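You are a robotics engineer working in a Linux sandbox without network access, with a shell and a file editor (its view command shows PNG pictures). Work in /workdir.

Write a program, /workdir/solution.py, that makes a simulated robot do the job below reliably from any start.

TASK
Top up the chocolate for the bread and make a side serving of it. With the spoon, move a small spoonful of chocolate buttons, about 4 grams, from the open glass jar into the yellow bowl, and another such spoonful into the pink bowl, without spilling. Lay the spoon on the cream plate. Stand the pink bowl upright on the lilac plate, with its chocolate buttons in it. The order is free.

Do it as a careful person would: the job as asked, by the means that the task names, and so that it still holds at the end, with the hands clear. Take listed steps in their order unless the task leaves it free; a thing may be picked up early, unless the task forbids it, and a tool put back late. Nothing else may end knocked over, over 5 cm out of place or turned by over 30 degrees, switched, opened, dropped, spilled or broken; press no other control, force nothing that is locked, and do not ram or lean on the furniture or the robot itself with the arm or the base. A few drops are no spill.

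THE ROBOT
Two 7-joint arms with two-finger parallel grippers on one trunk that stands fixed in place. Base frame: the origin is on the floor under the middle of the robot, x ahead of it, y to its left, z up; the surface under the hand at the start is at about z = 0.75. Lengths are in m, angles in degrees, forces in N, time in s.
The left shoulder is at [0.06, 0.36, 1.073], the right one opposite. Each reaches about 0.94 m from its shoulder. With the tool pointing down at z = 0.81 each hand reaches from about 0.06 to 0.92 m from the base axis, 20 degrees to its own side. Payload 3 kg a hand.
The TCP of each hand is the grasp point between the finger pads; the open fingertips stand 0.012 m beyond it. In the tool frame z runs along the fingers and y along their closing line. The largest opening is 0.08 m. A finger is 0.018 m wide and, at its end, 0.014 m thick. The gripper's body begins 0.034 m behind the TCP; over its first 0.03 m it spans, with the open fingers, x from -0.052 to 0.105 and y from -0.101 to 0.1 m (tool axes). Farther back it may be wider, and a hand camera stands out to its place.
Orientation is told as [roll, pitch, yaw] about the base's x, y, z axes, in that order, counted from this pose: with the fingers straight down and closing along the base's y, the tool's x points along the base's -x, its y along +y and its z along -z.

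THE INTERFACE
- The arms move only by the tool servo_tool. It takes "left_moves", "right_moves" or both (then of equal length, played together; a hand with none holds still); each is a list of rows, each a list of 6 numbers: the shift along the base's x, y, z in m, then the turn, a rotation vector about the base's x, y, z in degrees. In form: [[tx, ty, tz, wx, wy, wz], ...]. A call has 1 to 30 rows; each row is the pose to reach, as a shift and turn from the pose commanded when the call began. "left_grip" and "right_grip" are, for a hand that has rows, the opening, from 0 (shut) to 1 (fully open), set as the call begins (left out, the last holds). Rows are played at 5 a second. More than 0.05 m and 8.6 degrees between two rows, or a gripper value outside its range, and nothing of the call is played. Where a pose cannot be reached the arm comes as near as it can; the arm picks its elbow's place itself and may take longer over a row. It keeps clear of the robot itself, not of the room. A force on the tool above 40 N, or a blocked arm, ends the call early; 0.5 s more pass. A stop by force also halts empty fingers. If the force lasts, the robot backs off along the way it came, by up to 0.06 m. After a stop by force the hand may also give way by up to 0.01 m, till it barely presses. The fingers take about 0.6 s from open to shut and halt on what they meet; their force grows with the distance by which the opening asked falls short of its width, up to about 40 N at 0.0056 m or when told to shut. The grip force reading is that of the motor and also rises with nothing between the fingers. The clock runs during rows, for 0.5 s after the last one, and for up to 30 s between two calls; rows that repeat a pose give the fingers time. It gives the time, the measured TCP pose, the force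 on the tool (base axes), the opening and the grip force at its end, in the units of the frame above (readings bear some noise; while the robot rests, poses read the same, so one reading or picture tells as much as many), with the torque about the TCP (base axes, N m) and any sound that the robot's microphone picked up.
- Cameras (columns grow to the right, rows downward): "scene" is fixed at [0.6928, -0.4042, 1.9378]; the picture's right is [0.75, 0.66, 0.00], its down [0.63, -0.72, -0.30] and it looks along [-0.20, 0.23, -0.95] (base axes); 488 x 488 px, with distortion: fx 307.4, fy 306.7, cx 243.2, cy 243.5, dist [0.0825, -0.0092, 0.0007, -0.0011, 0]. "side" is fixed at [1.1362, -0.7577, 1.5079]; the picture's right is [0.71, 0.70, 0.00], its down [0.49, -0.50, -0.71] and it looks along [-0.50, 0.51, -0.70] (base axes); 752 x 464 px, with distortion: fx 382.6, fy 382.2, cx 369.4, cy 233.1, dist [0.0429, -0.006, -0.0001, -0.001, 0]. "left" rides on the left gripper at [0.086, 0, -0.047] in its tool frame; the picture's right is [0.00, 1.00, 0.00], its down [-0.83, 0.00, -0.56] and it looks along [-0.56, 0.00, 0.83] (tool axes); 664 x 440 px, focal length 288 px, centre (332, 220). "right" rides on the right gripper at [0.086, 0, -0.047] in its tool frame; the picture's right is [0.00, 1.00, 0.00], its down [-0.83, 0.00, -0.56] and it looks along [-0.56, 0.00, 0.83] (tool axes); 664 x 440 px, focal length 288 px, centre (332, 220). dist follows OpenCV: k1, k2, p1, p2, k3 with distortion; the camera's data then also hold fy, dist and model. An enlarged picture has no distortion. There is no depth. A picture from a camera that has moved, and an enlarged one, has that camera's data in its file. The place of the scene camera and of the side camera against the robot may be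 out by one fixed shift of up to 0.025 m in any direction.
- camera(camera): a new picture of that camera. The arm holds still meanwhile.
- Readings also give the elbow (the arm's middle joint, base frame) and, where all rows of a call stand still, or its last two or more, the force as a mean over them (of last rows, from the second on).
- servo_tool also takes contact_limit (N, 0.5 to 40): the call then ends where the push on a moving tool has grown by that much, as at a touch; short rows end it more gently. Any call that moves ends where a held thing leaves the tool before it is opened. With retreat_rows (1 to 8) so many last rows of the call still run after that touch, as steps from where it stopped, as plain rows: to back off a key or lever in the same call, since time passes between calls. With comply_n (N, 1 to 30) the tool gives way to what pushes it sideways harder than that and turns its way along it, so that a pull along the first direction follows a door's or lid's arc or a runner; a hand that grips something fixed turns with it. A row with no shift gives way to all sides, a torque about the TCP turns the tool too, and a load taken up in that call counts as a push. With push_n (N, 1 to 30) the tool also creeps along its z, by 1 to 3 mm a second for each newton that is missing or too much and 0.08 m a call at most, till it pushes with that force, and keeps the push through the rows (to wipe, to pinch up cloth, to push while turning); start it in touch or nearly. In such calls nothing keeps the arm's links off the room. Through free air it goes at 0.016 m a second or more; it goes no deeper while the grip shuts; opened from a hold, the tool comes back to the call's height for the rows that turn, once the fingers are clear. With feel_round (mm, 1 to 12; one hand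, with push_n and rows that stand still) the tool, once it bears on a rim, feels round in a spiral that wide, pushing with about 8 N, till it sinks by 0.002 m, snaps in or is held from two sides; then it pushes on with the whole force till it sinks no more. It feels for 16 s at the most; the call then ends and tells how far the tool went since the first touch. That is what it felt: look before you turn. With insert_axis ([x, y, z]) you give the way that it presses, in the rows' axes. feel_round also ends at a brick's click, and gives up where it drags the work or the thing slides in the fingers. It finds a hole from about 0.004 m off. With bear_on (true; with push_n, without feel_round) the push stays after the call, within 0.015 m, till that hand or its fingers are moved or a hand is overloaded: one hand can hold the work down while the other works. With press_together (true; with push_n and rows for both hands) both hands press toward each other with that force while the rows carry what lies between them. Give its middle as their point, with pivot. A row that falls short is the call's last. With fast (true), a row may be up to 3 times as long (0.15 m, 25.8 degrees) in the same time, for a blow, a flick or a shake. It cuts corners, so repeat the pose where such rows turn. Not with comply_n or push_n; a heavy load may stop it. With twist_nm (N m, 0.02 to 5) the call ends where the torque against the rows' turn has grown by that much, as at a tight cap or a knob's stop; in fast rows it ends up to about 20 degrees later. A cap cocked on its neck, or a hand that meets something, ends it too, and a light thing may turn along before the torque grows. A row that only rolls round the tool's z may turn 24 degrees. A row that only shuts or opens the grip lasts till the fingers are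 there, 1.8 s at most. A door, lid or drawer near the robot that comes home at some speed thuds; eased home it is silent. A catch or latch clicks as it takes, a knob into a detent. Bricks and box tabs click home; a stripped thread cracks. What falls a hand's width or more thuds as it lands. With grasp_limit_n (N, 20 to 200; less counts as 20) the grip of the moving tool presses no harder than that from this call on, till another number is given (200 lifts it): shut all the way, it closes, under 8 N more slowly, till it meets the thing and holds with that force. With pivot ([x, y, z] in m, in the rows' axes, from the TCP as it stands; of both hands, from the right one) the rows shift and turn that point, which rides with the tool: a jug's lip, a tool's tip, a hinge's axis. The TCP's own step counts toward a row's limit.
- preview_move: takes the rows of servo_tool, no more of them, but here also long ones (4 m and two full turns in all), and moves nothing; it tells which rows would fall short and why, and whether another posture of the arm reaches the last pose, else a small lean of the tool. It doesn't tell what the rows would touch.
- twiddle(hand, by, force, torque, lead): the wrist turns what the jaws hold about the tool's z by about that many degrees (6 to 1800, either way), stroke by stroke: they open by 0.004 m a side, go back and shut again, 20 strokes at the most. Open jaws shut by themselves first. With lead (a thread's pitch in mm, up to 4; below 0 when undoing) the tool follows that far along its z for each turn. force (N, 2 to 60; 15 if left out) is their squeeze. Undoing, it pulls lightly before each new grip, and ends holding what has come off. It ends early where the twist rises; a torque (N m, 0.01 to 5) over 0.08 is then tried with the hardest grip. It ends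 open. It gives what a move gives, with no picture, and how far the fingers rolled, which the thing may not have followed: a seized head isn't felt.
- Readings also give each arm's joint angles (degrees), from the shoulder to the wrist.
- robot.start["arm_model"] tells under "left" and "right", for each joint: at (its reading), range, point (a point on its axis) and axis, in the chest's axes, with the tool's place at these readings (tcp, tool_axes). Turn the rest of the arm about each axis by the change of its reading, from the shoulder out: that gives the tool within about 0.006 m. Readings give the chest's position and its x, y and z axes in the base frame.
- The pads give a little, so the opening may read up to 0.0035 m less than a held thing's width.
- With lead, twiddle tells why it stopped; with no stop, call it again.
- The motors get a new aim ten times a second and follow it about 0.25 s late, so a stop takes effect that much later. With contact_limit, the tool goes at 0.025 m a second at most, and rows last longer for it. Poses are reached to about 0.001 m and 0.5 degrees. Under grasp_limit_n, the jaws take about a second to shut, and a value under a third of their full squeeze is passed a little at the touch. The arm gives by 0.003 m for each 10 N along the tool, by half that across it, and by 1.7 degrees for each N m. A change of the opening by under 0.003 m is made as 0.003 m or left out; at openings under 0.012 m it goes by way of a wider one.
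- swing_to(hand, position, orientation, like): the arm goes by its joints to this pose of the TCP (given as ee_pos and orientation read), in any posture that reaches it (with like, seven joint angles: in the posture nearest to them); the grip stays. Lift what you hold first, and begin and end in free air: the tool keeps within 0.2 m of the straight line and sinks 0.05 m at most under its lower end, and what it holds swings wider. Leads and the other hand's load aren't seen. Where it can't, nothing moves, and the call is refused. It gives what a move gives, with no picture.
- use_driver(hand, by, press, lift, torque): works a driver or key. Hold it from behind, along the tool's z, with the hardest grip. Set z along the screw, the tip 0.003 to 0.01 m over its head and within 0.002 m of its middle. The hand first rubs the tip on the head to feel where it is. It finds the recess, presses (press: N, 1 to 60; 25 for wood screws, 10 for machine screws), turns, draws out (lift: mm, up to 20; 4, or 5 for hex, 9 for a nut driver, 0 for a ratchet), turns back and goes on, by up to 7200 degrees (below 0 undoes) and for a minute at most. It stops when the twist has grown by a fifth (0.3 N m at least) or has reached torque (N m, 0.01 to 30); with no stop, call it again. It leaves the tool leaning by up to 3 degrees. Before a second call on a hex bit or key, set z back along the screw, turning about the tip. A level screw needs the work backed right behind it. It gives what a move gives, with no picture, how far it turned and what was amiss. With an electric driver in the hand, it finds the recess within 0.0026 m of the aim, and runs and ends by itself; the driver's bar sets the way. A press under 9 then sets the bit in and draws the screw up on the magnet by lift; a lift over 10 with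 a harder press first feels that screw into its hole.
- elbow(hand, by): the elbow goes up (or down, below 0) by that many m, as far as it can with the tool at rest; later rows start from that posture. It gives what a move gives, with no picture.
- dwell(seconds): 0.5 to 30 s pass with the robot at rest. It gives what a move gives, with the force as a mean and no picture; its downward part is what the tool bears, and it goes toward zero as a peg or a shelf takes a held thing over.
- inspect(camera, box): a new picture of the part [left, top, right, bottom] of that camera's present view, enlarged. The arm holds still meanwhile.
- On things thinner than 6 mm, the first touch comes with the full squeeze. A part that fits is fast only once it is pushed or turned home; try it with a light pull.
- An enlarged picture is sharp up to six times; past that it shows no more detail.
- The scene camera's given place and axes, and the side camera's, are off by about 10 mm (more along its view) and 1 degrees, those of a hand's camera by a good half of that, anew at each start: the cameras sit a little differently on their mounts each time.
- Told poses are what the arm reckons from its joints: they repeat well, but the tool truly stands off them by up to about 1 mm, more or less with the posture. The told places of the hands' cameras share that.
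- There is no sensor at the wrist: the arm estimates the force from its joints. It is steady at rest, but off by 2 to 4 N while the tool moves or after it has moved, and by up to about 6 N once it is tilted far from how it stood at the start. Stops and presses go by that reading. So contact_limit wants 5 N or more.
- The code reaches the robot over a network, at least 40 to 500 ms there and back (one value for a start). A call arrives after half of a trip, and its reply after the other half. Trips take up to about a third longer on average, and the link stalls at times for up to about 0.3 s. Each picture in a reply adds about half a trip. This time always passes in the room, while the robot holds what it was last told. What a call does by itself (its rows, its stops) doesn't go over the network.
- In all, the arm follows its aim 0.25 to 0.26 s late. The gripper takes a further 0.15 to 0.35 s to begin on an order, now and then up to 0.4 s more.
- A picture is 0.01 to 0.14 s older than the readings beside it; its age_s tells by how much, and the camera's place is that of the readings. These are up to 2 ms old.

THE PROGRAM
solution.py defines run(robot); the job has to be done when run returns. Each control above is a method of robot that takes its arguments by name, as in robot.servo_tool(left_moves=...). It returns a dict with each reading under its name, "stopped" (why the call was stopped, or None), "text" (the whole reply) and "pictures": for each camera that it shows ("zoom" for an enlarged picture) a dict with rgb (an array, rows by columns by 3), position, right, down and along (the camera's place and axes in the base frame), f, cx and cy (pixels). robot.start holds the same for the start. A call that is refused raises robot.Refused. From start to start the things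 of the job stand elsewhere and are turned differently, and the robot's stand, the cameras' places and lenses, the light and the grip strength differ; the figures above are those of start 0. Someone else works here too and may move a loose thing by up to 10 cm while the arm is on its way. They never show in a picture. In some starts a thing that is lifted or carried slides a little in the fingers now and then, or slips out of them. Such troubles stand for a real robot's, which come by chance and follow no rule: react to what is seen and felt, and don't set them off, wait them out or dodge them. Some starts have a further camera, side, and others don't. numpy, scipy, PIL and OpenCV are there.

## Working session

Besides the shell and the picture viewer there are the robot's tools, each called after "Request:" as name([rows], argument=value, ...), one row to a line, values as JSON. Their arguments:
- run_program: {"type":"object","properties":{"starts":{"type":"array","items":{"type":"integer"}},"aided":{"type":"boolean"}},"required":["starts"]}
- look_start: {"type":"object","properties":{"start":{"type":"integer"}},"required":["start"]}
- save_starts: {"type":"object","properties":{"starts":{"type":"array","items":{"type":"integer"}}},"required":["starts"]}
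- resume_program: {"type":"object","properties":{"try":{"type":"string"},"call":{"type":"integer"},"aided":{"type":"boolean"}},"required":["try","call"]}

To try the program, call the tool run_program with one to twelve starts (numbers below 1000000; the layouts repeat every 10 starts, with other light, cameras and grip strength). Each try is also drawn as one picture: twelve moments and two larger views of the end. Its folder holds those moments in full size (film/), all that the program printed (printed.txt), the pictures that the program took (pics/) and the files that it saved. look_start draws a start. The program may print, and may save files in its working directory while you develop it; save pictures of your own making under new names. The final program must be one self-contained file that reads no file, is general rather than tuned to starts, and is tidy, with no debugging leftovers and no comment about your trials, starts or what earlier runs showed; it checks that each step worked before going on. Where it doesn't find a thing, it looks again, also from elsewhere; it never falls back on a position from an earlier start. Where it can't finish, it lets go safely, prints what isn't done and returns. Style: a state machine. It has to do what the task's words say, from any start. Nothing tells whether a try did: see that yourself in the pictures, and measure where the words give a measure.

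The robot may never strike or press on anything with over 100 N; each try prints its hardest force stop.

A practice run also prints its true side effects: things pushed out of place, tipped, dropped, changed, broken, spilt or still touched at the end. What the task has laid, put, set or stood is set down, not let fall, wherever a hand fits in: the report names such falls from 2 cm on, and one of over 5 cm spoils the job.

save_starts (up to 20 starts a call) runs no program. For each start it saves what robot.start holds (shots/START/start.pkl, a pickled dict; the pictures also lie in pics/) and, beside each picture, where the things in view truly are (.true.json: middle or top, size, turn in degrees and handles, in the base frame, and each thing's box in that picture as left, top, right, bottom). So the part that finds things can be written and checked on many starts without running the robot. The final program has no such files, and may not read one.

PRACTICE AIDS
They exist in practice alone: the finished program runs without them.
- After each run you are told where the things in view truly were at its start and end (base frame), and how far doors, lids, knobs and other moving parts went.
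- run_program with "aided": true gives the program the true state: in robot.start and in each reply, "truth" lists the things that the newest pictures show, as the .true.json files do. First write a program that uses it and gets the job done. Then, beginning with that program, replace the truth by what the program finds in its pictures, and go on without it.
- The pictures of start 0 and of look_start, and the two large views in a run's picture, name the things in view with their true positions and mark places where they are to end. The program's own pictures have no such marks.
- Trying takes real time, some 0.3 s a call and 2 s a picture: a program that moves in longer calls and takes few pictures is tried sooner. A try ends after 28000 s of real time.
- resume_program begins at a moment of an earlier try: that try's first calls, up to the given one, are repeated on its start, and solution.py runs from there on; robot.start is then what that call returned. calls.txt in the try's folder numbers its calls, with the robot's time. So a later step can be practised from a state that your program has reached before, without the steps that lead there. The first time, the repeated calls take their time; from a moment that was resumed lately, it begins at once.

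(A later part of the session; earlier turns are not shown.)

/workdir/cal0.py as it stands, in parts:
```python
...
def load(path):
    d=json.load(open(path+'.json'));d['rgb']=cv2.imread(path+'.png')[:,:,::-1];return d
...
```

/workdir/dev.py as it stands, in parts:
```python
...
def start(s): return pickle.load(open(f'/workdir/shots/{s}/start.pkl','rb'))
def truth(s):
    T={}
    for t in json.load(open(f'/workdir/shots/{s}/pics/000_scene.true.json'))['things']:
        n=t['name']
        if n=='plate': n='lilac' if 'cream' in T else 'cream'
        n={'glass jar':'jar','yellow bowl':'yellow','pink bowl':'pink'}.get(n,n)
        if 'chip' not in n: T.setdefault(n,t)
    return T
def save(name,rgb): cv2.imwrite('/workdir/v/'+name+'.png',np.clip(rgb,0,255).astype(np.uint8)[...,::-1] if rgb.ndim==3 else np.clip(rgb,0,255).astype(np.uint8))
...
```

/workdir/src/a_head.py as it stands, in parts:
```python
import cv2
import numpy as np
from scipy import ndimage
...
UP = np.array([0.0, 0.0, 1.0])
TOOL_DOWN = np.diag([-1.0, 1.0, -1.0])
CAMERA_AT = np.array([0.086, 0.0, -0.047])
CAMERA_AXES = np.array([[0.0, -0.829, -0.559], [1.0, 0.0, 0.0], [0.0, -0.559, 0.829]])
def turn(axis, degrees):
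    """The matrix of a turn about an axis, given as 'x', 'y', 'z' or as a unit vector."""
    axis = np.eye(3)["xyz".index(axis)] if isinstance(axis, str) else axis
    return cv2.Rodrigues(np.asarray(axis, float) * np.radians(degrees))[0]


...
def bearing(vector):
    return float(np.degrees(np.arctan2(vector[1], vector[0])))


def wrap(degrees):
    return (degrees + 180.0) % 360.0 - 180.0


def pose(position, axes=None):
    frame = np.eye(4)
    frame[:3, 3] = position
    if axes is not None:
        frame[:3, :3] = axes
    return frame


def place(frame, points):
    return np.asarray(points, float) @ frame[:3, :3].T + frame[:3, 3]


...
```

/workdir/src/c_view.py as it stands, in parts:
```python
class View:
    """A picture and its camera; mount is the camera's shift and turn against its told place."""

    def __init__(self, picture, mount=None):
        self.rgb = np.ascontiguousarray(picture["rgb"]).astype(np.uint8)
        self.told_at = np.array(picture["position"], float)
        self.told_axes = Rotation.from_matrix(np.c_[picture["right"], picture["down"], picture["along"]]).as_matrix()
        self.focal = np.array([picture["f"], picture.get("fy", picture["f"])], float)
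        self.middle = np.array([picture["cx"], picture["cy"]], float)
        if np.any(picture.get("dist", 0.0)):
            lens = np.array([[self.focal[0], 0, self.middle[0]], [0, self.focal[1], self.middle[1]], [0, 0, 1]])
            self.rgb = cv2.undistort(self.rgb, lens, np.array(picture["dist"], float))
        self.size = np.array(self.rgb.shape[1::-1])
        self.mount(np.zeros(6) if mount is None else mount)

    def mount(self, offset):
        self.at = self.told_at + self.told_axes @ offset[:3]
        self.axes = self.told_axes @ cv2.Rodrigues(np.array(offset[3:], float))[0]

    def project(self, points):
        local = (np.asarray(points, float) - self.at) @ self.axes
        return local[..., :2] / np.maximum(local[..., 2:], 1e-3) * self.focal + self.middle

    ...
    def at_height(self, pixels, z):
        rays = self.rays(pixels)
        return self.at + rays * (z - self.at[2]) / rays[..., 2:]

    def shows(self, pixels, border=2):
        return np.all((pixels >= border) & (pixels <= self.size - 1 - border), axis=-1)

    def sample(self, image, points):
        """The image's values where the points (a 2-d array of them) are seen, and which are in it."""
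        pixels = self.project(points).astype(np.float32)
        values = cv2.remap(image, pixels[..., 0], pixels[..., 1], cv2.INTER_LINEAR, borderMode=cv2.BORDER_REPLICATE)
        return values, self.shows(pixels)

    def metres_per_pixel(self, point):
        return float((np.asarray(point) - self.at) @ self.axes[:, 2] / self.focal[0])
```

View /workdir/v/a.png

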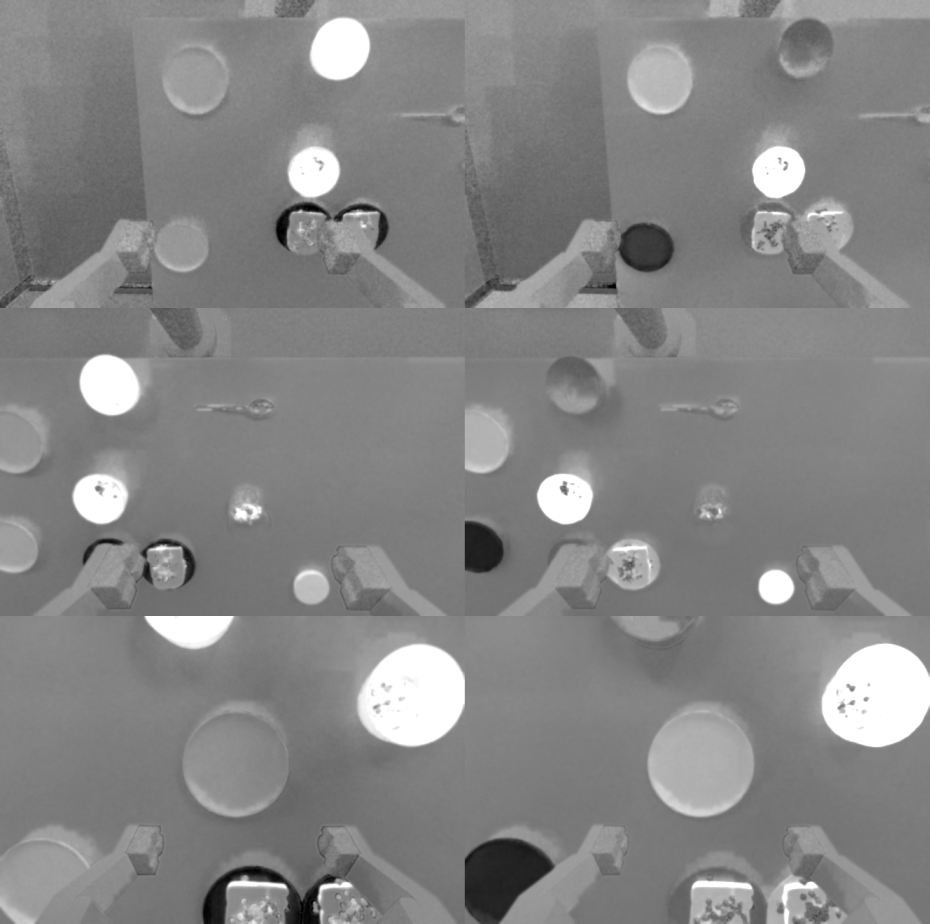

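```bash
cd /workdir; python3 - <<'E'
s=open('src/c_view.py').read()
s=s.replace('''    def __init__(self, picture, mount=None):
''','''    def __init__(self, picture, mount=None, white=None):
''').replace('''        self.mount(np.zeros(6) if mount is None else mount)
''','''        self.mount(np.zeros(6) if mount is None else mount)
        self.clear = np.ones(self.rgb.shape[:2], np.uint8)
        self.white = self.table_colour(white)
''').replace('''        return values, self.shows(pixels)
''','''        clear = cv2.remap(self.clear, pixels[..., 0], pixels[..., 1], cv2.INTER_NEAREST)
        return values, self.shows(pixels) & (clear > 0)
''')
s+='''
    def hide(self, corners):
        """Leave out the part of the picture that a convex body covers."""
        corners = np.asarray(corners)
        corners = corners[(corners - self.at) @ self.axes[:, 2] > 0.01]
        if len(corners) > 2:
            outline = cv2.convexHull(np.clip(self.project(corners), -2e4, 2e4).astype(np.int32))
            cv2.fillConvexPoly(self.clear, outline, 0)

    def table_colour(self, hint):
        """The bare table's colour in this picture; hint is its colour in another of this camera."""
        if hint is None:
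            x, y = np.meshgrid(np.arange(0.36, 0.95, 0.01), np.arange(-0.48, 0.6, 0.01))
            colours, seen = self.sample(self.rgb, np.dstack([x, y, np.full_like(x, NOMINAL_TABLE)]))
            hint = np.median(colours[seen] if seen.sum() > 200 else self.rgb.reshape(-1, 3), axis=0)
        colours = self.rgb[::4, ::4].reshape(-1, 3) + 6.0
        hue = np.log(colours[:, ::2] / colours[:, 1:2]) - np.log((hint[::2] + 6.0) / (hint[1] + 6.0))
        alike = (np.abs(hue).max(axis=1) < 0.05) & (colours[:, 1] > 0.55 * hint[1])
        return np.median(colours[alike], axis=0) - 6.0 if alike.mean() > 0.05 else hint

    def tints(self, blur=1.0):
        """Brightness, redness and blueness against the table, as logarithms."""
        logs = np.log((cv2.GaussianBlur(self.rgb.astype(np.float32), (0, 0), blur) + 6) / np.float32(self.white + 6))
        return logs[..., 1], logs[..., 0] - logs[..., 1], logs[..., 2] - logs[..., 1]

    def relative(self):
        return self.rgb / np.float32(self.white)


def level_grid(low, high, cell, z):
    """Points of a level grid, x along the rows and y along the columns."""
    x, y = np.meshgrid(np.arange(low[0], high[0], cell), np.arange(low[1], high[1], cell), indexing="ij")
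    return np.dstack([x, y, np.full_like(x, z)])


def box_corners(low, high):
    return np.array([[x, y, z] for x in (low[0], high[0]) for y in (low[1], high[1]) for z in (low[2], high[2])])


def disc(radius):
    span = np.arange(-int(radius), int(radius) + 1)
    return (np.hypot(span[:, None], span) <= radius).astype(np.uint8)
'''
open('src/c_view.py','w').write(s)
s=open('src/a_head.py').read()
s=s.replace('TOOL_DOWN =','NOMINAL_TABLE = 0.75\nTOOL_DOWN =')
s=s.replace('import cv2\n','from collections import namedtuple\n\nimport cv2\n')
open('src/a_head.py','w').write(s)
E
cat > src/e_round.py <<'E'


# A round thing: the radius and height of its rim, the radius and height of its coloured part, the
# slope of the view up to which the rim is its outline, and the mix of colours that sets it off.
Kind = namedtuple("Kind", "radius height patch patch_height slope mix")
KINDS = {
    "jar": Kind(0.0460, 0.1090, 0.034, 0.025, 9.0, (0.33, 0.33, 0.33)),
    "yellow bowl": Kind(0.0600, 0.0480, 0.056, 0.040, 0.35, (1.0, 0.0, -1.0)),
    "pink bowl": Kind(0.0600, 0.0480, 0.056, 0.040, 0.35, (1.0, -1.0, 0.0)),
    "cream plate": Kind(0.0750, 0.0175, 0.070, 0.015, 1.0, (0.0, 1.2, -1.0)),
    "lilac plate": Kind(0.0750, 0.0175, 0.070, 0.015, 1.0, (0.0, -1.0, 1.0)),
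}
JAR_WALL = 0.003
WORK_LOW, WORK_HIGH = np.array([0.14, -0.70]), np.array([1.14, 0.74])
Rim = namedtuple("Rim", "centre radius support pixels view")


def colour_mask(view, name):
    bright, red, blue = view.tints()
    if name == "yellow bowl":
        return (red > 0.24) & (blue < -0.75)
    if name == "cream plate":
        return (blue < -0.07) & (blue > -0.27) & (red > -0.02) & (red < 0.14) & (bright > -0.22)
    if name == "lilac plate":
        return (blue > 0.12) & (red > 0.0) & (red < 0.22) & (bright > -0.7)
    pink = (red > 0.28) & (blue > -0.16) & (bright > -1.1)
    if name == "pink bowl":
        return pink
    return (red > 0.05) & (blue > -0.38) & (blue < 0.03) & (bright < -0.75) & ~pink


def spot_round(view, name, table, low=WORK_LOW, high=WORK_HIGH):
    """The likeliest rough place of a round thing by its colour, and a score up to 1."""
    kind, cell = KINDS[name], 0.004
    points = level_grid(np.asarray(low)[:2] - 0.1, np.asarray(high)[:2] + 0.1, cell, table + kind.patch_height)
    share, seen = view.sample(colour_mask(view, name).astype(np.float32), points)
    seen = seen.astype(np.float32)
    inner = disc(kind.patch / cell).astype(np.float32)
    outer = disc(kind.radius / cell + 7).astype(np.float32)
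    outer -= np.pad(disc(kind.radius / cell + 2), 5)

    def mean(values, kernel):
        return cv2.filter2D(values, -1, kernel / kernel.sum(), borderType=cv2.BORDER_CONSTANT)

    score = mean(share * seen, inner) / (0.25 + 0.75 * mean(seen, inner)) - mean(share * seen, outer)
    best = np.unravel_index(np.argmax(score), score.shape)
    return np.r_[points[best][:2], table], float(score[best])


def fit_circle(points, centre, radius):
    def misfit(guess):
        return np.r_[np.linalg.norm(points - guess[:2], axis=1) - guess[2], 0.3 * (guess[2] - radius)]

    fit = least_squares(misfit, np.r_[centre, radius], loss="cauchy", f_scale=4e-4, x_scale=1e-3)
    return fit.x[:2], fit.x[2], np.abs(fit.fun[:-1])


def trace_rim(view, name, near, reach=0.012, spread=0.0):
    """The rim of a round thing that stands within reach of near; spread is the doubt about its size."""
    kind = KINDS[name]
    z = near[2] + kind.height
    fine = max(0.0005, 0.8 * view.metres_per_pixel(np.r_[near[:2], z]))
    cell, half = 0.0004, kind.radius + reach + spread + 0.008
    points = level_grid(near[:2] - half, near[:2] + half, cell, z)
    image = view.relative() @ np.float32(kind.mix)
    image = cv2.GaussianBlur(image, (0, 0), max(0.5, 0.5 * cell / view.metres_per_pixel(points[0, 0])))
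    patch, seen = view.sample(image, points)
    seen = ndimage.minimum_filter(seen, 7)
    slopes = np.dstack([ndimage.gaussian_filter(patch, fine / cell, order=order) for order in ((1, 0), (0, 1))])
    slopes *= seen[..., None] * fine / cell
    slopes_soft = slopes / (np.linalg.norm(slopes, axis=2, keepdims=True) + (0.004 if name == "jar" else 0.01))
    angles = np.linspace(0, 2 * np.pi, 120, endpoint=False)
    outward = np.c_[np.cos(angles), np.sin(angles)]
    to_camera = view.at - np.r_[near[:2], z]
    outward = outward[(outward @ to_camera[:2] - kind.radius) / to_camera[2] < kind.slope]

    def edge(field, centres, radii, order):
        """How much of a rim's edge there is at the radii from the centres, in each direction."""
        def fall(offset):
            at = centres[..., None, :] + outward * (radii[..., None, None] + offset)
            at = np.moveaxis((at - points[0, 0, :2]) / cell, -1, 0)
            return -sum(ndimage.map_coordinates(field[..., k], at, order=order) * outward[:, k] for k in (0, 1))
        if name == "jar":
            return np.sqrt(np.abs(fall(-JAR_WALL / 2) * fall(JAR_WALL / 2)))
        return fall(0.0)

    steps = np.arange(-reach, reach + 1e-6, 0.0008 if name == "jar" else 0.001)
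    centres = near[:2] + np.dstack(np.meshgrid(steps, steps, indexing="ij")).reshape(-1, 2)
    radii = kind.radius + np.linspace(-spread, spread, 1 + 2 * int(np.ceil(spread / 0.0009)))
    scores = np.array([edge(slopes_soft, centres, np.array(radius), 0).mean(axis=1) for radius in radii])
    which, where = np.unravel_index(np.argmax(scores), scores.shape)
    centre, radius = centres[where], radii[which]
    for window in (0.0022, 0.0014):
        offsets = np.linspace(-window, window, 29)
        profile = edge(slopes, centre, radius + offsets, 1)
        peak = profile.argmax(axis=0)
        strong = (peak > 0) & (peak < len(offsets) - 1) & (profile.max(axis=0) > (0.002 if name == "jar" else 0.006))
        if strong.sum() < 15:
            return Rim(np.r_[centre, near[2]], radius, 0.0, None, view)
        found = centre + outward[strong] * (radius + offsets[peak[strong]])[:, None]
        centre, radius, misfit = fit_circle(found, centre, radius)
    good = misfit < max(0.0005 if name == "jar" else 0.0009, 0.6 * fine)
    pixels = view.project(np.c_[found[good], np.full(good.sum(), z)])
    return Rim(np.r_[centre, near[2]], radius, good.sum() / len(angles), pixels, view)


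def fit_mount(rims, name, centre):
    """The camera's offset and the thing's place that fit rims seen from several poses, and the misfit."""
    kind = KINDS[name]

    def misfits(guess):
        parts = []
        for rim in rims:
            rim.view.mount(guess[:6])
            points = rim.view.at_height(rim.pixels, guess[8] + kind.height)
            parts.append((np.linalg.norm(points[:, :2] - guess[6:8], axis=1) - kind.radius) / np.sqrt(len(points)))
        return parts

    def cost(guess):
        doubts = np.r_[guess[:3] / 0.006, guess[3:6] / 0.012, (guess[8] - NOMINAL_TABLE) / 0.002]
        return np.concatenate([part / 0.0004 for part in misfits(guess)] + [doubts])

    guess = least_squares(cost, np.r_[np.zeros(6), centre], x_scale=1e-3).x
    return guess[:6], guess[6:], max(np.linalg.norm(part) for part in misfits(guess))
E
cat >> dev.py <<'E'
NM={'jar':'jar','yellow':'yellow bowl','pink':'pink bowl','cream':'cream plate','lilac':'lilac plate'}
def handview(p,mount=None,white=None,gap=.08,pad=.006):
    w=View(p,mount,white);R=w.told_axes@CAMERA_AXES.T;T=pose(w.told_at-R@CAMERA_AT,R)
    for s in(1,-1):
        w.hide(place(T,box_corners([-.011-pad,s*(gap/2-pad),-.01],[.011+pad,s*(gap/2+.016+pad),.012+pad])))
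        w.hide(place(T,box_corners([-.011-pad,s*(gap/2-pad),-.036],[.011+pad,s*(gap/2+.027+pad),-.005])))
    return w
E
cat > t2.py <<'E'
from dev import *
import time
M={}
for s in range(10,20):
    v=pickle.load(open(f'runs/007_start{s}/views.pkl','rb'));T=v['truth'];st=start(s)
    C={NM[k]:np.r_[T[k]['centre'][:2],.75] for k in NM}
    oL,oR,sc=handview(v['overL']),handview(v['overR']),View(st['pictures']['scene'])
    line=''
    for n in KINDS:
        line+=n[:4]+' '
        for w in (oL,oR,sc):
            c,q=spot_round(w,n,.75);e=np.linalg.norm(c-C[n])*1000
            line+=f'{q:.2f}/{e:.0f} ' if e<30 else f'[{q:.2f}] '
    print(s,line)
    for k,o in(('jar',oL),('pink',oR)):
        n=NM[k];t=time.time()
        rims=[trace_rim(handview(v[k+str(i)],None,o.white),n,C[n],.016,.003) for i in range(4) if k+str(i) in v]
        m,c,e=fit_mount([r for r in rims if r.support>.3],n,C[n]);M[s,k]=m
        print('   ',k,[round(r.support,2) for r in rims],(m[:3]*1000).round(1),np.degrees(m[3:]).round(2),((c-C[n])*1000).round(1),round(e*1000,2),round(time.time()-t,1))
    line=''
    for k,n in(('jarR_z','jar'),('yellowR_z','yellow bowl'),('creamR','cream plate'),('lilacR','lilac plate')):
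        if k in v:
            r=trace_rim(handview(v[k],M[s,'pink'],oR.white),n,C[n]+[.005,-.004,0]);line+=f'{k} {r.support:.2f} {((r.centre-C[n])[:2]*1000).round(1)} r{r.radius*1000:.1f}  '
    print('      ',line)
pickle.dump(M,open('mounts.pkl','wb'))
E
python3 t2.py 2>&1 | sed 's/np.float64//g'
```

```text
10 jar 0.79/6 [0.53] 0.96/11 yell 0.69/19 0.86/6 0.94/12 pink 0.99/18 1.00/14 1.00/8 crea [0.66] 0.99/13 0.66/23 lila 0.33/14 0.95/8 1.00/15 
    jar [(0.94), (0.74), (0.78), (0.83)] [3.9 1.2 2.5] [-0.25  0.14 -0.08] [0.1 0.5 0.1] 0.29 1.2
    pink [(1.0), (0.9), (0.88)] [-0.9  2.2  2.4] [-0.14 -0.18  0.14] [-0.4  1.2 -0.1] 0.34 0.4
       yellowR_z 1.00 [-0.3  0.9] r60.3  creamR 0.99 [-0.6  0.2] r74.4  
11 jar 0.94/10 [0.49] [0.66] yell 0.84/20 0.83/4 0.91/30 pink 0.94/19 1.00/9 [1.00] crea 0.33/21 1.00/9 [0.99] lila [0.32] 1.00/9 [1.00] 
    jar [(0.94), (0.75), (0.78), (0.8)] [ 4.  -0.5  8.7] [ 0.03  0.38 -0.42] [-0.3  0.   0.9] 0.26 1.1
    pink [(1.0), (0.86), (0.9), (0.88)] [ 2.8 -1.7 -2.1] [0.2  0.39 0.4 ] [ 0.5  0.6 -0.4] 0.46 0.5
       yellowR_z 1.00 [-0.1  0.4] r60.3  creamR 0.94 [-0.1 -0.4] r74.4  
12 jar 0.98/3 0.96/14 1.00/8 yell 0.85/5 0.84/23 0.91/8 pink 1.00/7 0.98/18 0.97/7 crea [0.31] 0.99/7 [0.59] lila 0.92/18 1.00/10 0.73/4 
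    jar [(0.98), (0.88), (0.76), (0.87)] [ 0.3  2.6 -7.3] [-0.12 -0.36 -0.85] [-0.4 -0.4 -0.7] 0.33 1.1
    pink [(1.0), (0.84), (0.8)] [-6.3 -5.3 12.5] [ 0.22 -0.28  0.11] [1.  0.3 1.1] 0.29 0.4
       jarR_z 0.78 [-0.5 -0.1] r45.5  yellowR_z 1.00 [-0.3 -0.2] r60.4  creamR 0.98 [ 0.1 -0.1] r74.8  lilacR 0.94 [ 0.8 -0.3] r74.5  
13 jar 0.97/12 [0.36] 1.00/6 yell 0.87/13 0.87/4 0.87/24 pink 0.96/4 0.97/5 0.94/19 crea 0.95/13 0.97/8 0.98/21 lila [0.00] 0.97/14 1.00/23 
    jar [(0.92), (0.66), (0.75), (0.82)] [ 5.1 -0.7  0.7] [-0.03  0.29 -0.3 ] [0.6 0.4 0.3] 0.28 1.0
    pink [(1.0), (0.93), (0.9)] [-3.2  5.2 -1.7] [-0.26 -0.03  0.02] [ 0.6  0.8 -0.4] 0.28 0.4
       yellowR_z 0.90 [0.7 1. ] r60.3  creamR 0.98 [1.1 0.3] r74.4  lilacR 0.94 [1.1 0.2] r74.2  
14 jar 0.85/4 0.93/19 [1.00] yell 0.75/13 0.85/14 [0.88] pink 1.00/14 1.00/11 [1.00] crea 0.92/8 1.00/8 [1.00] lila 0.88/6 1.00/5 [1.00] 
    jar [(0.93), (0.82), (0.75), (0.74)] [-1.3  0.2 11.3] [-0.24 -0.31 -0.12] [-0.2 -0.1  1.2] 0.27 1.1
    pink [(1.0), (0.87), (0.83)] [-5.4 -4.8  1.3] [ 0.27  0.02 -0.09] [ 0.4  0.7 -0.1] 0.27 0.4
       yellowR_z 1.00 [1.2 0.4] r60.3  creamR 0.98 [ 0.7 -0.8] r74.5  lilacR 0.97 [ 1.1 -0.5] r74.3  
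15 jar 0.92/25 [0.97] 0.97/18 yell 0.85/12 0.85/7 0.49/7 pink 1.00/13 1.00/4 0.97/12 crea 0.78/11 1.00/7 1.00/10 lila [0.00] 0.91/6 1.00/8 
    jar [(0.94), (0.94), (0.72)] [-0.8  3.7 -0.4] [-0.4   0.23  0.67] [ 0.4  0.2 -0.1] 0.3 0.9
    pink [(1.0), (0.88), (0.88)] [ 1.3 -2.2 -6. ] [ 0.08  0.03 -0.17] [ 0.7  0.9 -0.8] 0.21 0.4
       yellowR_z 1.00 [0.2 0.7] r60.2  creamR 0.98 [0.  0.1] r74.2  lilacR 0.97 [0.6 0.4] r73.9  
16 jar 0.95/19 [0.39] 0.99/26 yell 0.75/22 0.87/10 0.86/16 pink 0.87/25 1.00/9 0.90/22 crea 0.94/28 1.00/12 0.86/17 lila 0.97/27 1.00/11 0.98/10 
    jar [(0.96), (0.77), (0.62), (0.84)] [ 8.   0.6 -3.2] [-0.25  0.77  0.82] [-0.6 -0.1 -0.3] 0.24 1.1
    pink [(1.0), (0.84), (0.94), (0.89)] [2.7 0.1 0.1] [0.51 0.67 0.22] [-0.5  0.1 -0.4] 0.66 0.5
       yellowR_z 1.00 [-0.9 -0.4] r60.3  creamR 0.98 [-0.4 -0. ] r74.6  lilacR 0.93 [-0.8 -0.4] r74.1  
17 jar 0.86/8 0.99/26 0.98/26 yell 0.74/11 0.86/2 0.87/20 pink 1.00/7 1.00/7 0.93/20 crea 0.77/3 1.00/8 1.00/17 lila [0.00] 1.00/9 1.00/13 
    jar [(0.96), (0.82), (0.82), (0.88)] [ 1.  -0.3 -4.3] [-0.07  0.37  0.22] [-0.3  0.8 -0.4] 0.27 1.1
    pink [(1.0), (0.87), (0.89)] [4.2 0.7 1.5] [-0.03  0.38  0.02] [ 0.   1.8 -0.2] 0.31 0.4
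       yellowR_z 1.00 [0.1 2.4] r60.4  creamR 0.99 [0.2 0.9] r74.3  
18 jar 0.98/2 [0.92] 0.93/22 yell 0.84/7 0.83/6 0.80/21 pink 1.00/9 0.87/16 1.00/20 crea [0.28] 1.00/10 0.83/12 lila 0.84/7 1.00/4 1.00/15 
    jar [(0.95), (0.85), (0.76), (0.8)] [-0.5  1.   1.3] [-0.06 -0.05 -0.48] [-0.2  0.3  0.1] 0.27 1.0
    pink [(1.0), (0.87), (0.9)] [ 4.4 -0.3 -4.7] [0.08 0.13 0.03] [ 0.9 -0.2 -0.8] 0.3 0.3
       yellowR_z 1.00 [0.8 1. ] r60.2  creamR 1.00 [-0.1 -0.6] r74.2  lilacR 0.95 [ 0.9 -1.1] r74.1  
19 jar 0.96/9 [0.30] [0.90] yell 0.90/6 0.84/5 0.94/23 pink 0.95/11 0.99/9 0.99/27 crea 0.88/9 0.98/6 0.55/6 lila 0.38/13 1.00/7 0.54/7 
    jar [(0.95), (0.89), (0.51), (0.8)] [-2.   3.   0.4] [-0.16 -0.27  0.03] [-0.2  0.1  0.2] 0.23 1.1
    pink [(1.0), (0.88), (0.97), (0.9)] [ 3.2  2.4 -3.6] [ 0.28  0.24 -0.12] [ 0.4 -0.5 -0.6] 0.56 0.5
       yellowR_z 1.00 [-1.  -0.5] r60.2  creamR 0.99 [-0.9  0.1] r74.5  lilacR 0.93 [-1.  -0.2] r73.9  
```

```bash
cd /workdir; sed -i 's/Kind(0.0600, 0.0480/Kind(0.0603, 0.0480/; s/Kind(0.0750, 0.0175/Kind(0.0744, 0.0175/' src/e_round.py
cat > src/f_spoon.py <<'E'


# The spoon as it lies on a table, x from its middle towards the tip: x, half width and height of its
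# edge, and the height of its underside, in mm.
SPOON_SHAPE = np.array([
    [-94.5, 0.0, 2.0, 1.0], [-93.0, 3.3, 1.9, 0.9], [-90.0, 5.2, 1.7, 0.6], [-85.0, 5.8, 1.4, 0.3],
    [-75.0, 5.7, 1.5, 0.3], [-65.0, 5.5, 2.3, 1.2], [-55.0, 5.2, 3.4, 2.3], [-45.0, 4.8, 5.0, 3.9],
    [-25.0, 4.0, 8.6, 7.5], [-5.0, 3.2, 12.6, 11.5], [15.0, 2.4, 16.3, 15.2], [25.0, 2.5, 17.0, 15.9],
    [32.0, 3.0, 16.2, 15.0], [35.5, 4.5, 15.3, 13.0], [38.5, 10.2, 14.6, 9.5], [44.5, 15.4, 13.8, 5.0],
    [52.0, 18.4, 13.0, 1.8], [61.0, 19.6, 12.3, 0.1], [70.0, 18.7, 11.9, 0.2], [78.5, 15.8, 11.7, 2.2],
    [86.0, 11.8, 11.7, 5.2], [92.0, 6.9, 11.9, 8.8], [94.3, 3.4, 12.0, 10.8], [94.6, 0.0, 12.0, 11.2]]) / 1000
SPOON_TIP = np.array([0.0946, 0.0, 0.012])
SPOON_HOLLOW = np.array([0.065, 0.0, 0.008])


def spoon_outline(count=140):
    """Points round the spoon's edge and the directions along it."""
    half = SPOON_SHAPE[:, :3]
    ring = np.r_[half, half[-2::-1] * [1, -1, 1]]
    run = np.r_[0, np.cumsum(np.linalg.norm(np.diff(ring, axis=0), axis=1))]

    def at(lengths):
        return np.column_stack([np.interp(lengths % run[-1], run, ring[:, k]) for k in range(3)])

    lengths = np.linspace(0, run[-1], count, endpoint=False)
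    along = at(lengths + 0.0015) - at(lengths - 0.0015)
    return at(lengths), along / np.linalg.norm(along, axis=1)[:, None]


OUTLINE, OUTLINE_ALONG = spoon_outline()
OUTLINE_OUT = np.cross(UP, OUTLINE_ALONG)


def edge_field(image, blur, faint):
    """The squared directions of an image's edges (xx, xy, yy), each edge counting up to 1."""
    image = cv2.GaussianBlur(image.astype(np.float32), (0, 0), blur)
    across, down = (cv2.Sobel(image, -1, *order, ksize=3) * blur / 8 for order in ((1, 0), (0, 1)))
    return np.dstack([across * across, across * down, down * down]) / (across ** 2 + down ** 2 + faint ** 2)[..., None]


def spot_spoon(view, table, low=WORK_LOW, high=WORK_HIGH):
    """The likeliest rough pose of the spoon on the table, and a score."""
    cell = 0.002
    points = level_grid(np.asarray(low)[:2] - 0.1, np.asarray(high)[:2] + 0.1, cell, table + 0.010)
    blur = max(0.5, 0.35 * cell / view.metres_per_pixel(view.at_height(view.middle, table)))
    bright, seen = view.sample(view.tints(blur)[0], points)
    field = edge_field(bright, 0.6, 0.03) * ndimage.minimum_filter(seen, 5)[..., None]
    field = cv2.GaussianBlur(field, (0, 0), 1.0)
    planes = [field[..., 2] - field[..., 0], 2 * field[..., 1], field[..., 0] + field[..., 2]]
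    size, best = 56, (-1.0, None)
    for heading in range(0, 360, 5):
        axes = turn("z", heading)
        edge, out = OUTLINE @ axes.T, OUTLINE_OUT @ axes.T
        kernels = np.zeros((3, 2 * size + 1, 2 * size + 1), np.float32)
        on, off = (tuple(np.round(part[:, :2] / cell).astype(int).T + size) for part in (edge, edge + 0.009 * out))
        np.add.at(kernels[0], on, out[:, 0] ** 2 - out[:, 1] ** 2)
        np.add.at(kernels[1], on, 2 * out[:, 0] * out[:, 1])
        np.add.at(kernels[2], off, -0.7)
        score = sum(cv2.filter2D(plane, -1, kernel) for plane, kernel in zip(planes, kernels)) / len(OUTLINE)
        peak = np.unravel_index(np.argmax(score), score.shape)
        if score[peak] > best[0]:
            best = float(score[peak]), pose(np.r_[points[peak][:2], table], axes)
    return best[1], best[0]


def fit_spoon(views, frame, spread, pivot=np.zeros(3), part=None):
    """The spoon's pose that best lays its outline on the edges in the views, and a score up to 1.

    spread is the doubt about the frame: three shifts in m and three turns in degrees about the pivot,
    all in the spoon's axes. part picks the points of the outline that count.
    """
    part = np.ones(len(OUTLINE), bool) if part is None else part
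    spread, random = np.asarray(spread, float), np.random.default_rng(0)
    fields = []
    for view in views:
        scale = view.metres_per_pixel(place(frame, OUTLINE[part].mean(axis=0)))
        field = edge_field(view.tints(0.5)[0], max(0.6, 0.0002 / scale), 0.025) * view.clear[..., None]
        fields.append((view, scale, field))

    def frames(guesses):
        spins = Rotation.from_rotvec(guesses[:, 3:] * spread[3:], degrees=True).as_matrix()
        shifts = guesses[:, :3] * spread[:3] + pivot - spins @ pivot
        return place(frame, shifts), frame[:3, :3] @ spins

    def scores(guesses, blurred, width):
        shifts, spins = frames(guesses)
        total, counted = 0.0, 0.0
        for view, field in blurred:
            def spots(points):
                return view.project(points[part] @ spins.transpose(0, 2, 1) + shifts[:, None]).astype(np.float32)

            def read(pixels):
                return cv2.remap(field, pixels[..., 0], pixels[..., 1], cv2.INTER_LINEAR)

            on = spots(OUTLINE)
            along = spots(OUTLINE + 0.001 * OUTLINE_ALONG) - on
            along /= np.linalg.norm(along, axis=-1, keepdims=True) + 1e-9
            edge, beside = read(on), read(spots(OUTLINE + (0.0008 + 2 * width) * OUTLINE_OUT))
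            fit = ((edge[..., 2] - edge[..., 0]) * (along[..., 0] ** 2 - along[..., 1] ** 2)
                   - 4 * edge[..., 1] * along[..., 0] * along[..., 1])
            total = total + (fit - 0.4 * (beside[..., 0] + beside[..., 2])).sum(axis=1)
            counted += view.sample(view.clear, place(frame, OUTLINE[part])[None])[1].sum()
        return total / max(counted, 0.5 * part.sum())

    middle, scatter = np.zeros(6), np.eye(6)
    for width, tries, rounds in ((0.002, 1500, 3), (0.0008, 500, 4), (0.0003, 300, 6)):
        blurred = [(view, cv2.GaussianBlur(field, (0, 0), max(0.4, width / scale))) for view, scale, field in fields]
        for _ in range(rounds):
            guesses = middle + random.standard_normal((tries, 6)) @ np.linalg.cholesky(scatter + 1e-5 * np.eye(6)).T
            merit = scores(guesses, blurred, width) - 0.002 * (guesses ** 2).sum(axis=1)
            elite = guesses[np.argsort(merit)[-30:]]
            middle, scatter = elite.mean(axis=0), 1.5 * np.cov(elite.T) + 0.1 * scatter
    shifts, spins = frames(middle[None])
    return pose(shifts[0], spins[0]), float(scores(middle[None], blurred, width)[0])
E
cat >> dev.py <<'E'
def draw_spoon(w,F,col=(0,255,0)):
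    im=w.rgb.copy()
    for u in w.project(place(F,OUTLINE)): cv2.circle(im,tuple(np.round(u*16).astype(int)),12,col,-1,cv2.LINE_AA,4)
    return im
E
cat > t2.py <<'E'
from dev import *
import time
M=pickle.load(open('mounts.pkl','rb'));ims=[];avg=[]
for s in range(10,20):
    v=pickle.load(open(f'runs/007_start{s}/views.pkl','rb'));T=v['truth'];st=start(s)
    c=np.r_[T['spoon']['centre'][:2],.75];yaw=T['spoon']['yaw']
    oL,oR,sc=handview(v['overL'],M[s,'jar']),handview(v['overR']),View(st['pictures']['scene'])
    line='';t=time.time()
    for w in (oR,sc,oL):
        F,q=spot_spoon(w,.75);line+=f'{q:.2f}/{np.linalg.norm(F[:3,3]-c)*1000:.0f}/{wrap(bearing(F[:3,0])-yaw):.0f} '
    t1=time.time()
    w=handview(v['spoon0_z'],M[s,'jar'],oL.white,pad=.002)
    F,q=fit_spoon([w],F,[.006,.006,0,0,0,3])
    print(s,line,round(q,2),((F[:3,3]-c)*1000).round(1),round(wrap(bearing(F[:3,0])-yaw),1),round(t1-t,1),round(time.time()-t1,1))
    x=np.arange(-.1,.1,.00015);y=np.arange(-.024,.024,.00015);X,Y=np.meshgrid(x,y)
    avg.append(w.sample(edge_field(w.tints(.5)[0],.7,.025)[...,::2].sum(2),place(F,np.dstack([X,Y,np.interp(X,SPOON_SHAPE[:,0],SPOON_SHAPE[:,2])])))[0])
im=np.dstack([np.mean(avg,0)*255]*3).astype(np.uint8).copy()
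for p in OUTLINE: cv2.circle(im,(int((p[0]+.1)/.00015),int((p[1]+.024)/.00015)),2,(255,0,0),-1)
save('a',im)
E
python3 t2.py
```

```text
10 0.31/8/-2 0.47/724/48 0.26/1/-2  0.46 [ 0.8 -0.3  0. ] 0.2 17.0 0.3
11 0.31/723/116 0.46/997/-149 0.23/1/-4  0.49 [-0.5  0.3  0. ] 0.0 16.4 0.3
12 0.35/725/151 0.47/720/-139 0.37/644/-29  0.0 [ 629. -140.    0.] -29.0 16.2 0.3
13 0.32/710/-162 0.46/547/-107 0.34/615/113  0.0 [197. 583.   0.] 113.0 16.3 0.3
14 0.21/413/6 0.49/788/31 0.26/4/1  0.45 [0.2 0.2 0. ] 0.5 15.7 0.2
15 0.28/862/-16 0.39/789/-66 0.21/95/-16  0.29 [-74.9 -65.    0. ] -11.1 15.7 0.2
16 0.34/700/123 0.46/1002/-137 0.25/194/-67  0.0 [-167.  -99.    0.] -67.0 15.9 0.2
17 0.24/338/52 0.43/906/-173 0.26/2/2  0.46 [-1.3  0.1  0. ] 0.2 15.4 0.2
18 0.36/861/-139 0.46/1181/-159 0.26/226/-144  0.0 [-157. -162.    0.] -144.0 15.6 0.3
19 0.38/913/166 0.47/742/21 0.42/696/-14  0.0 [685. 123.   0.] -14.0 16.1 0.3
```

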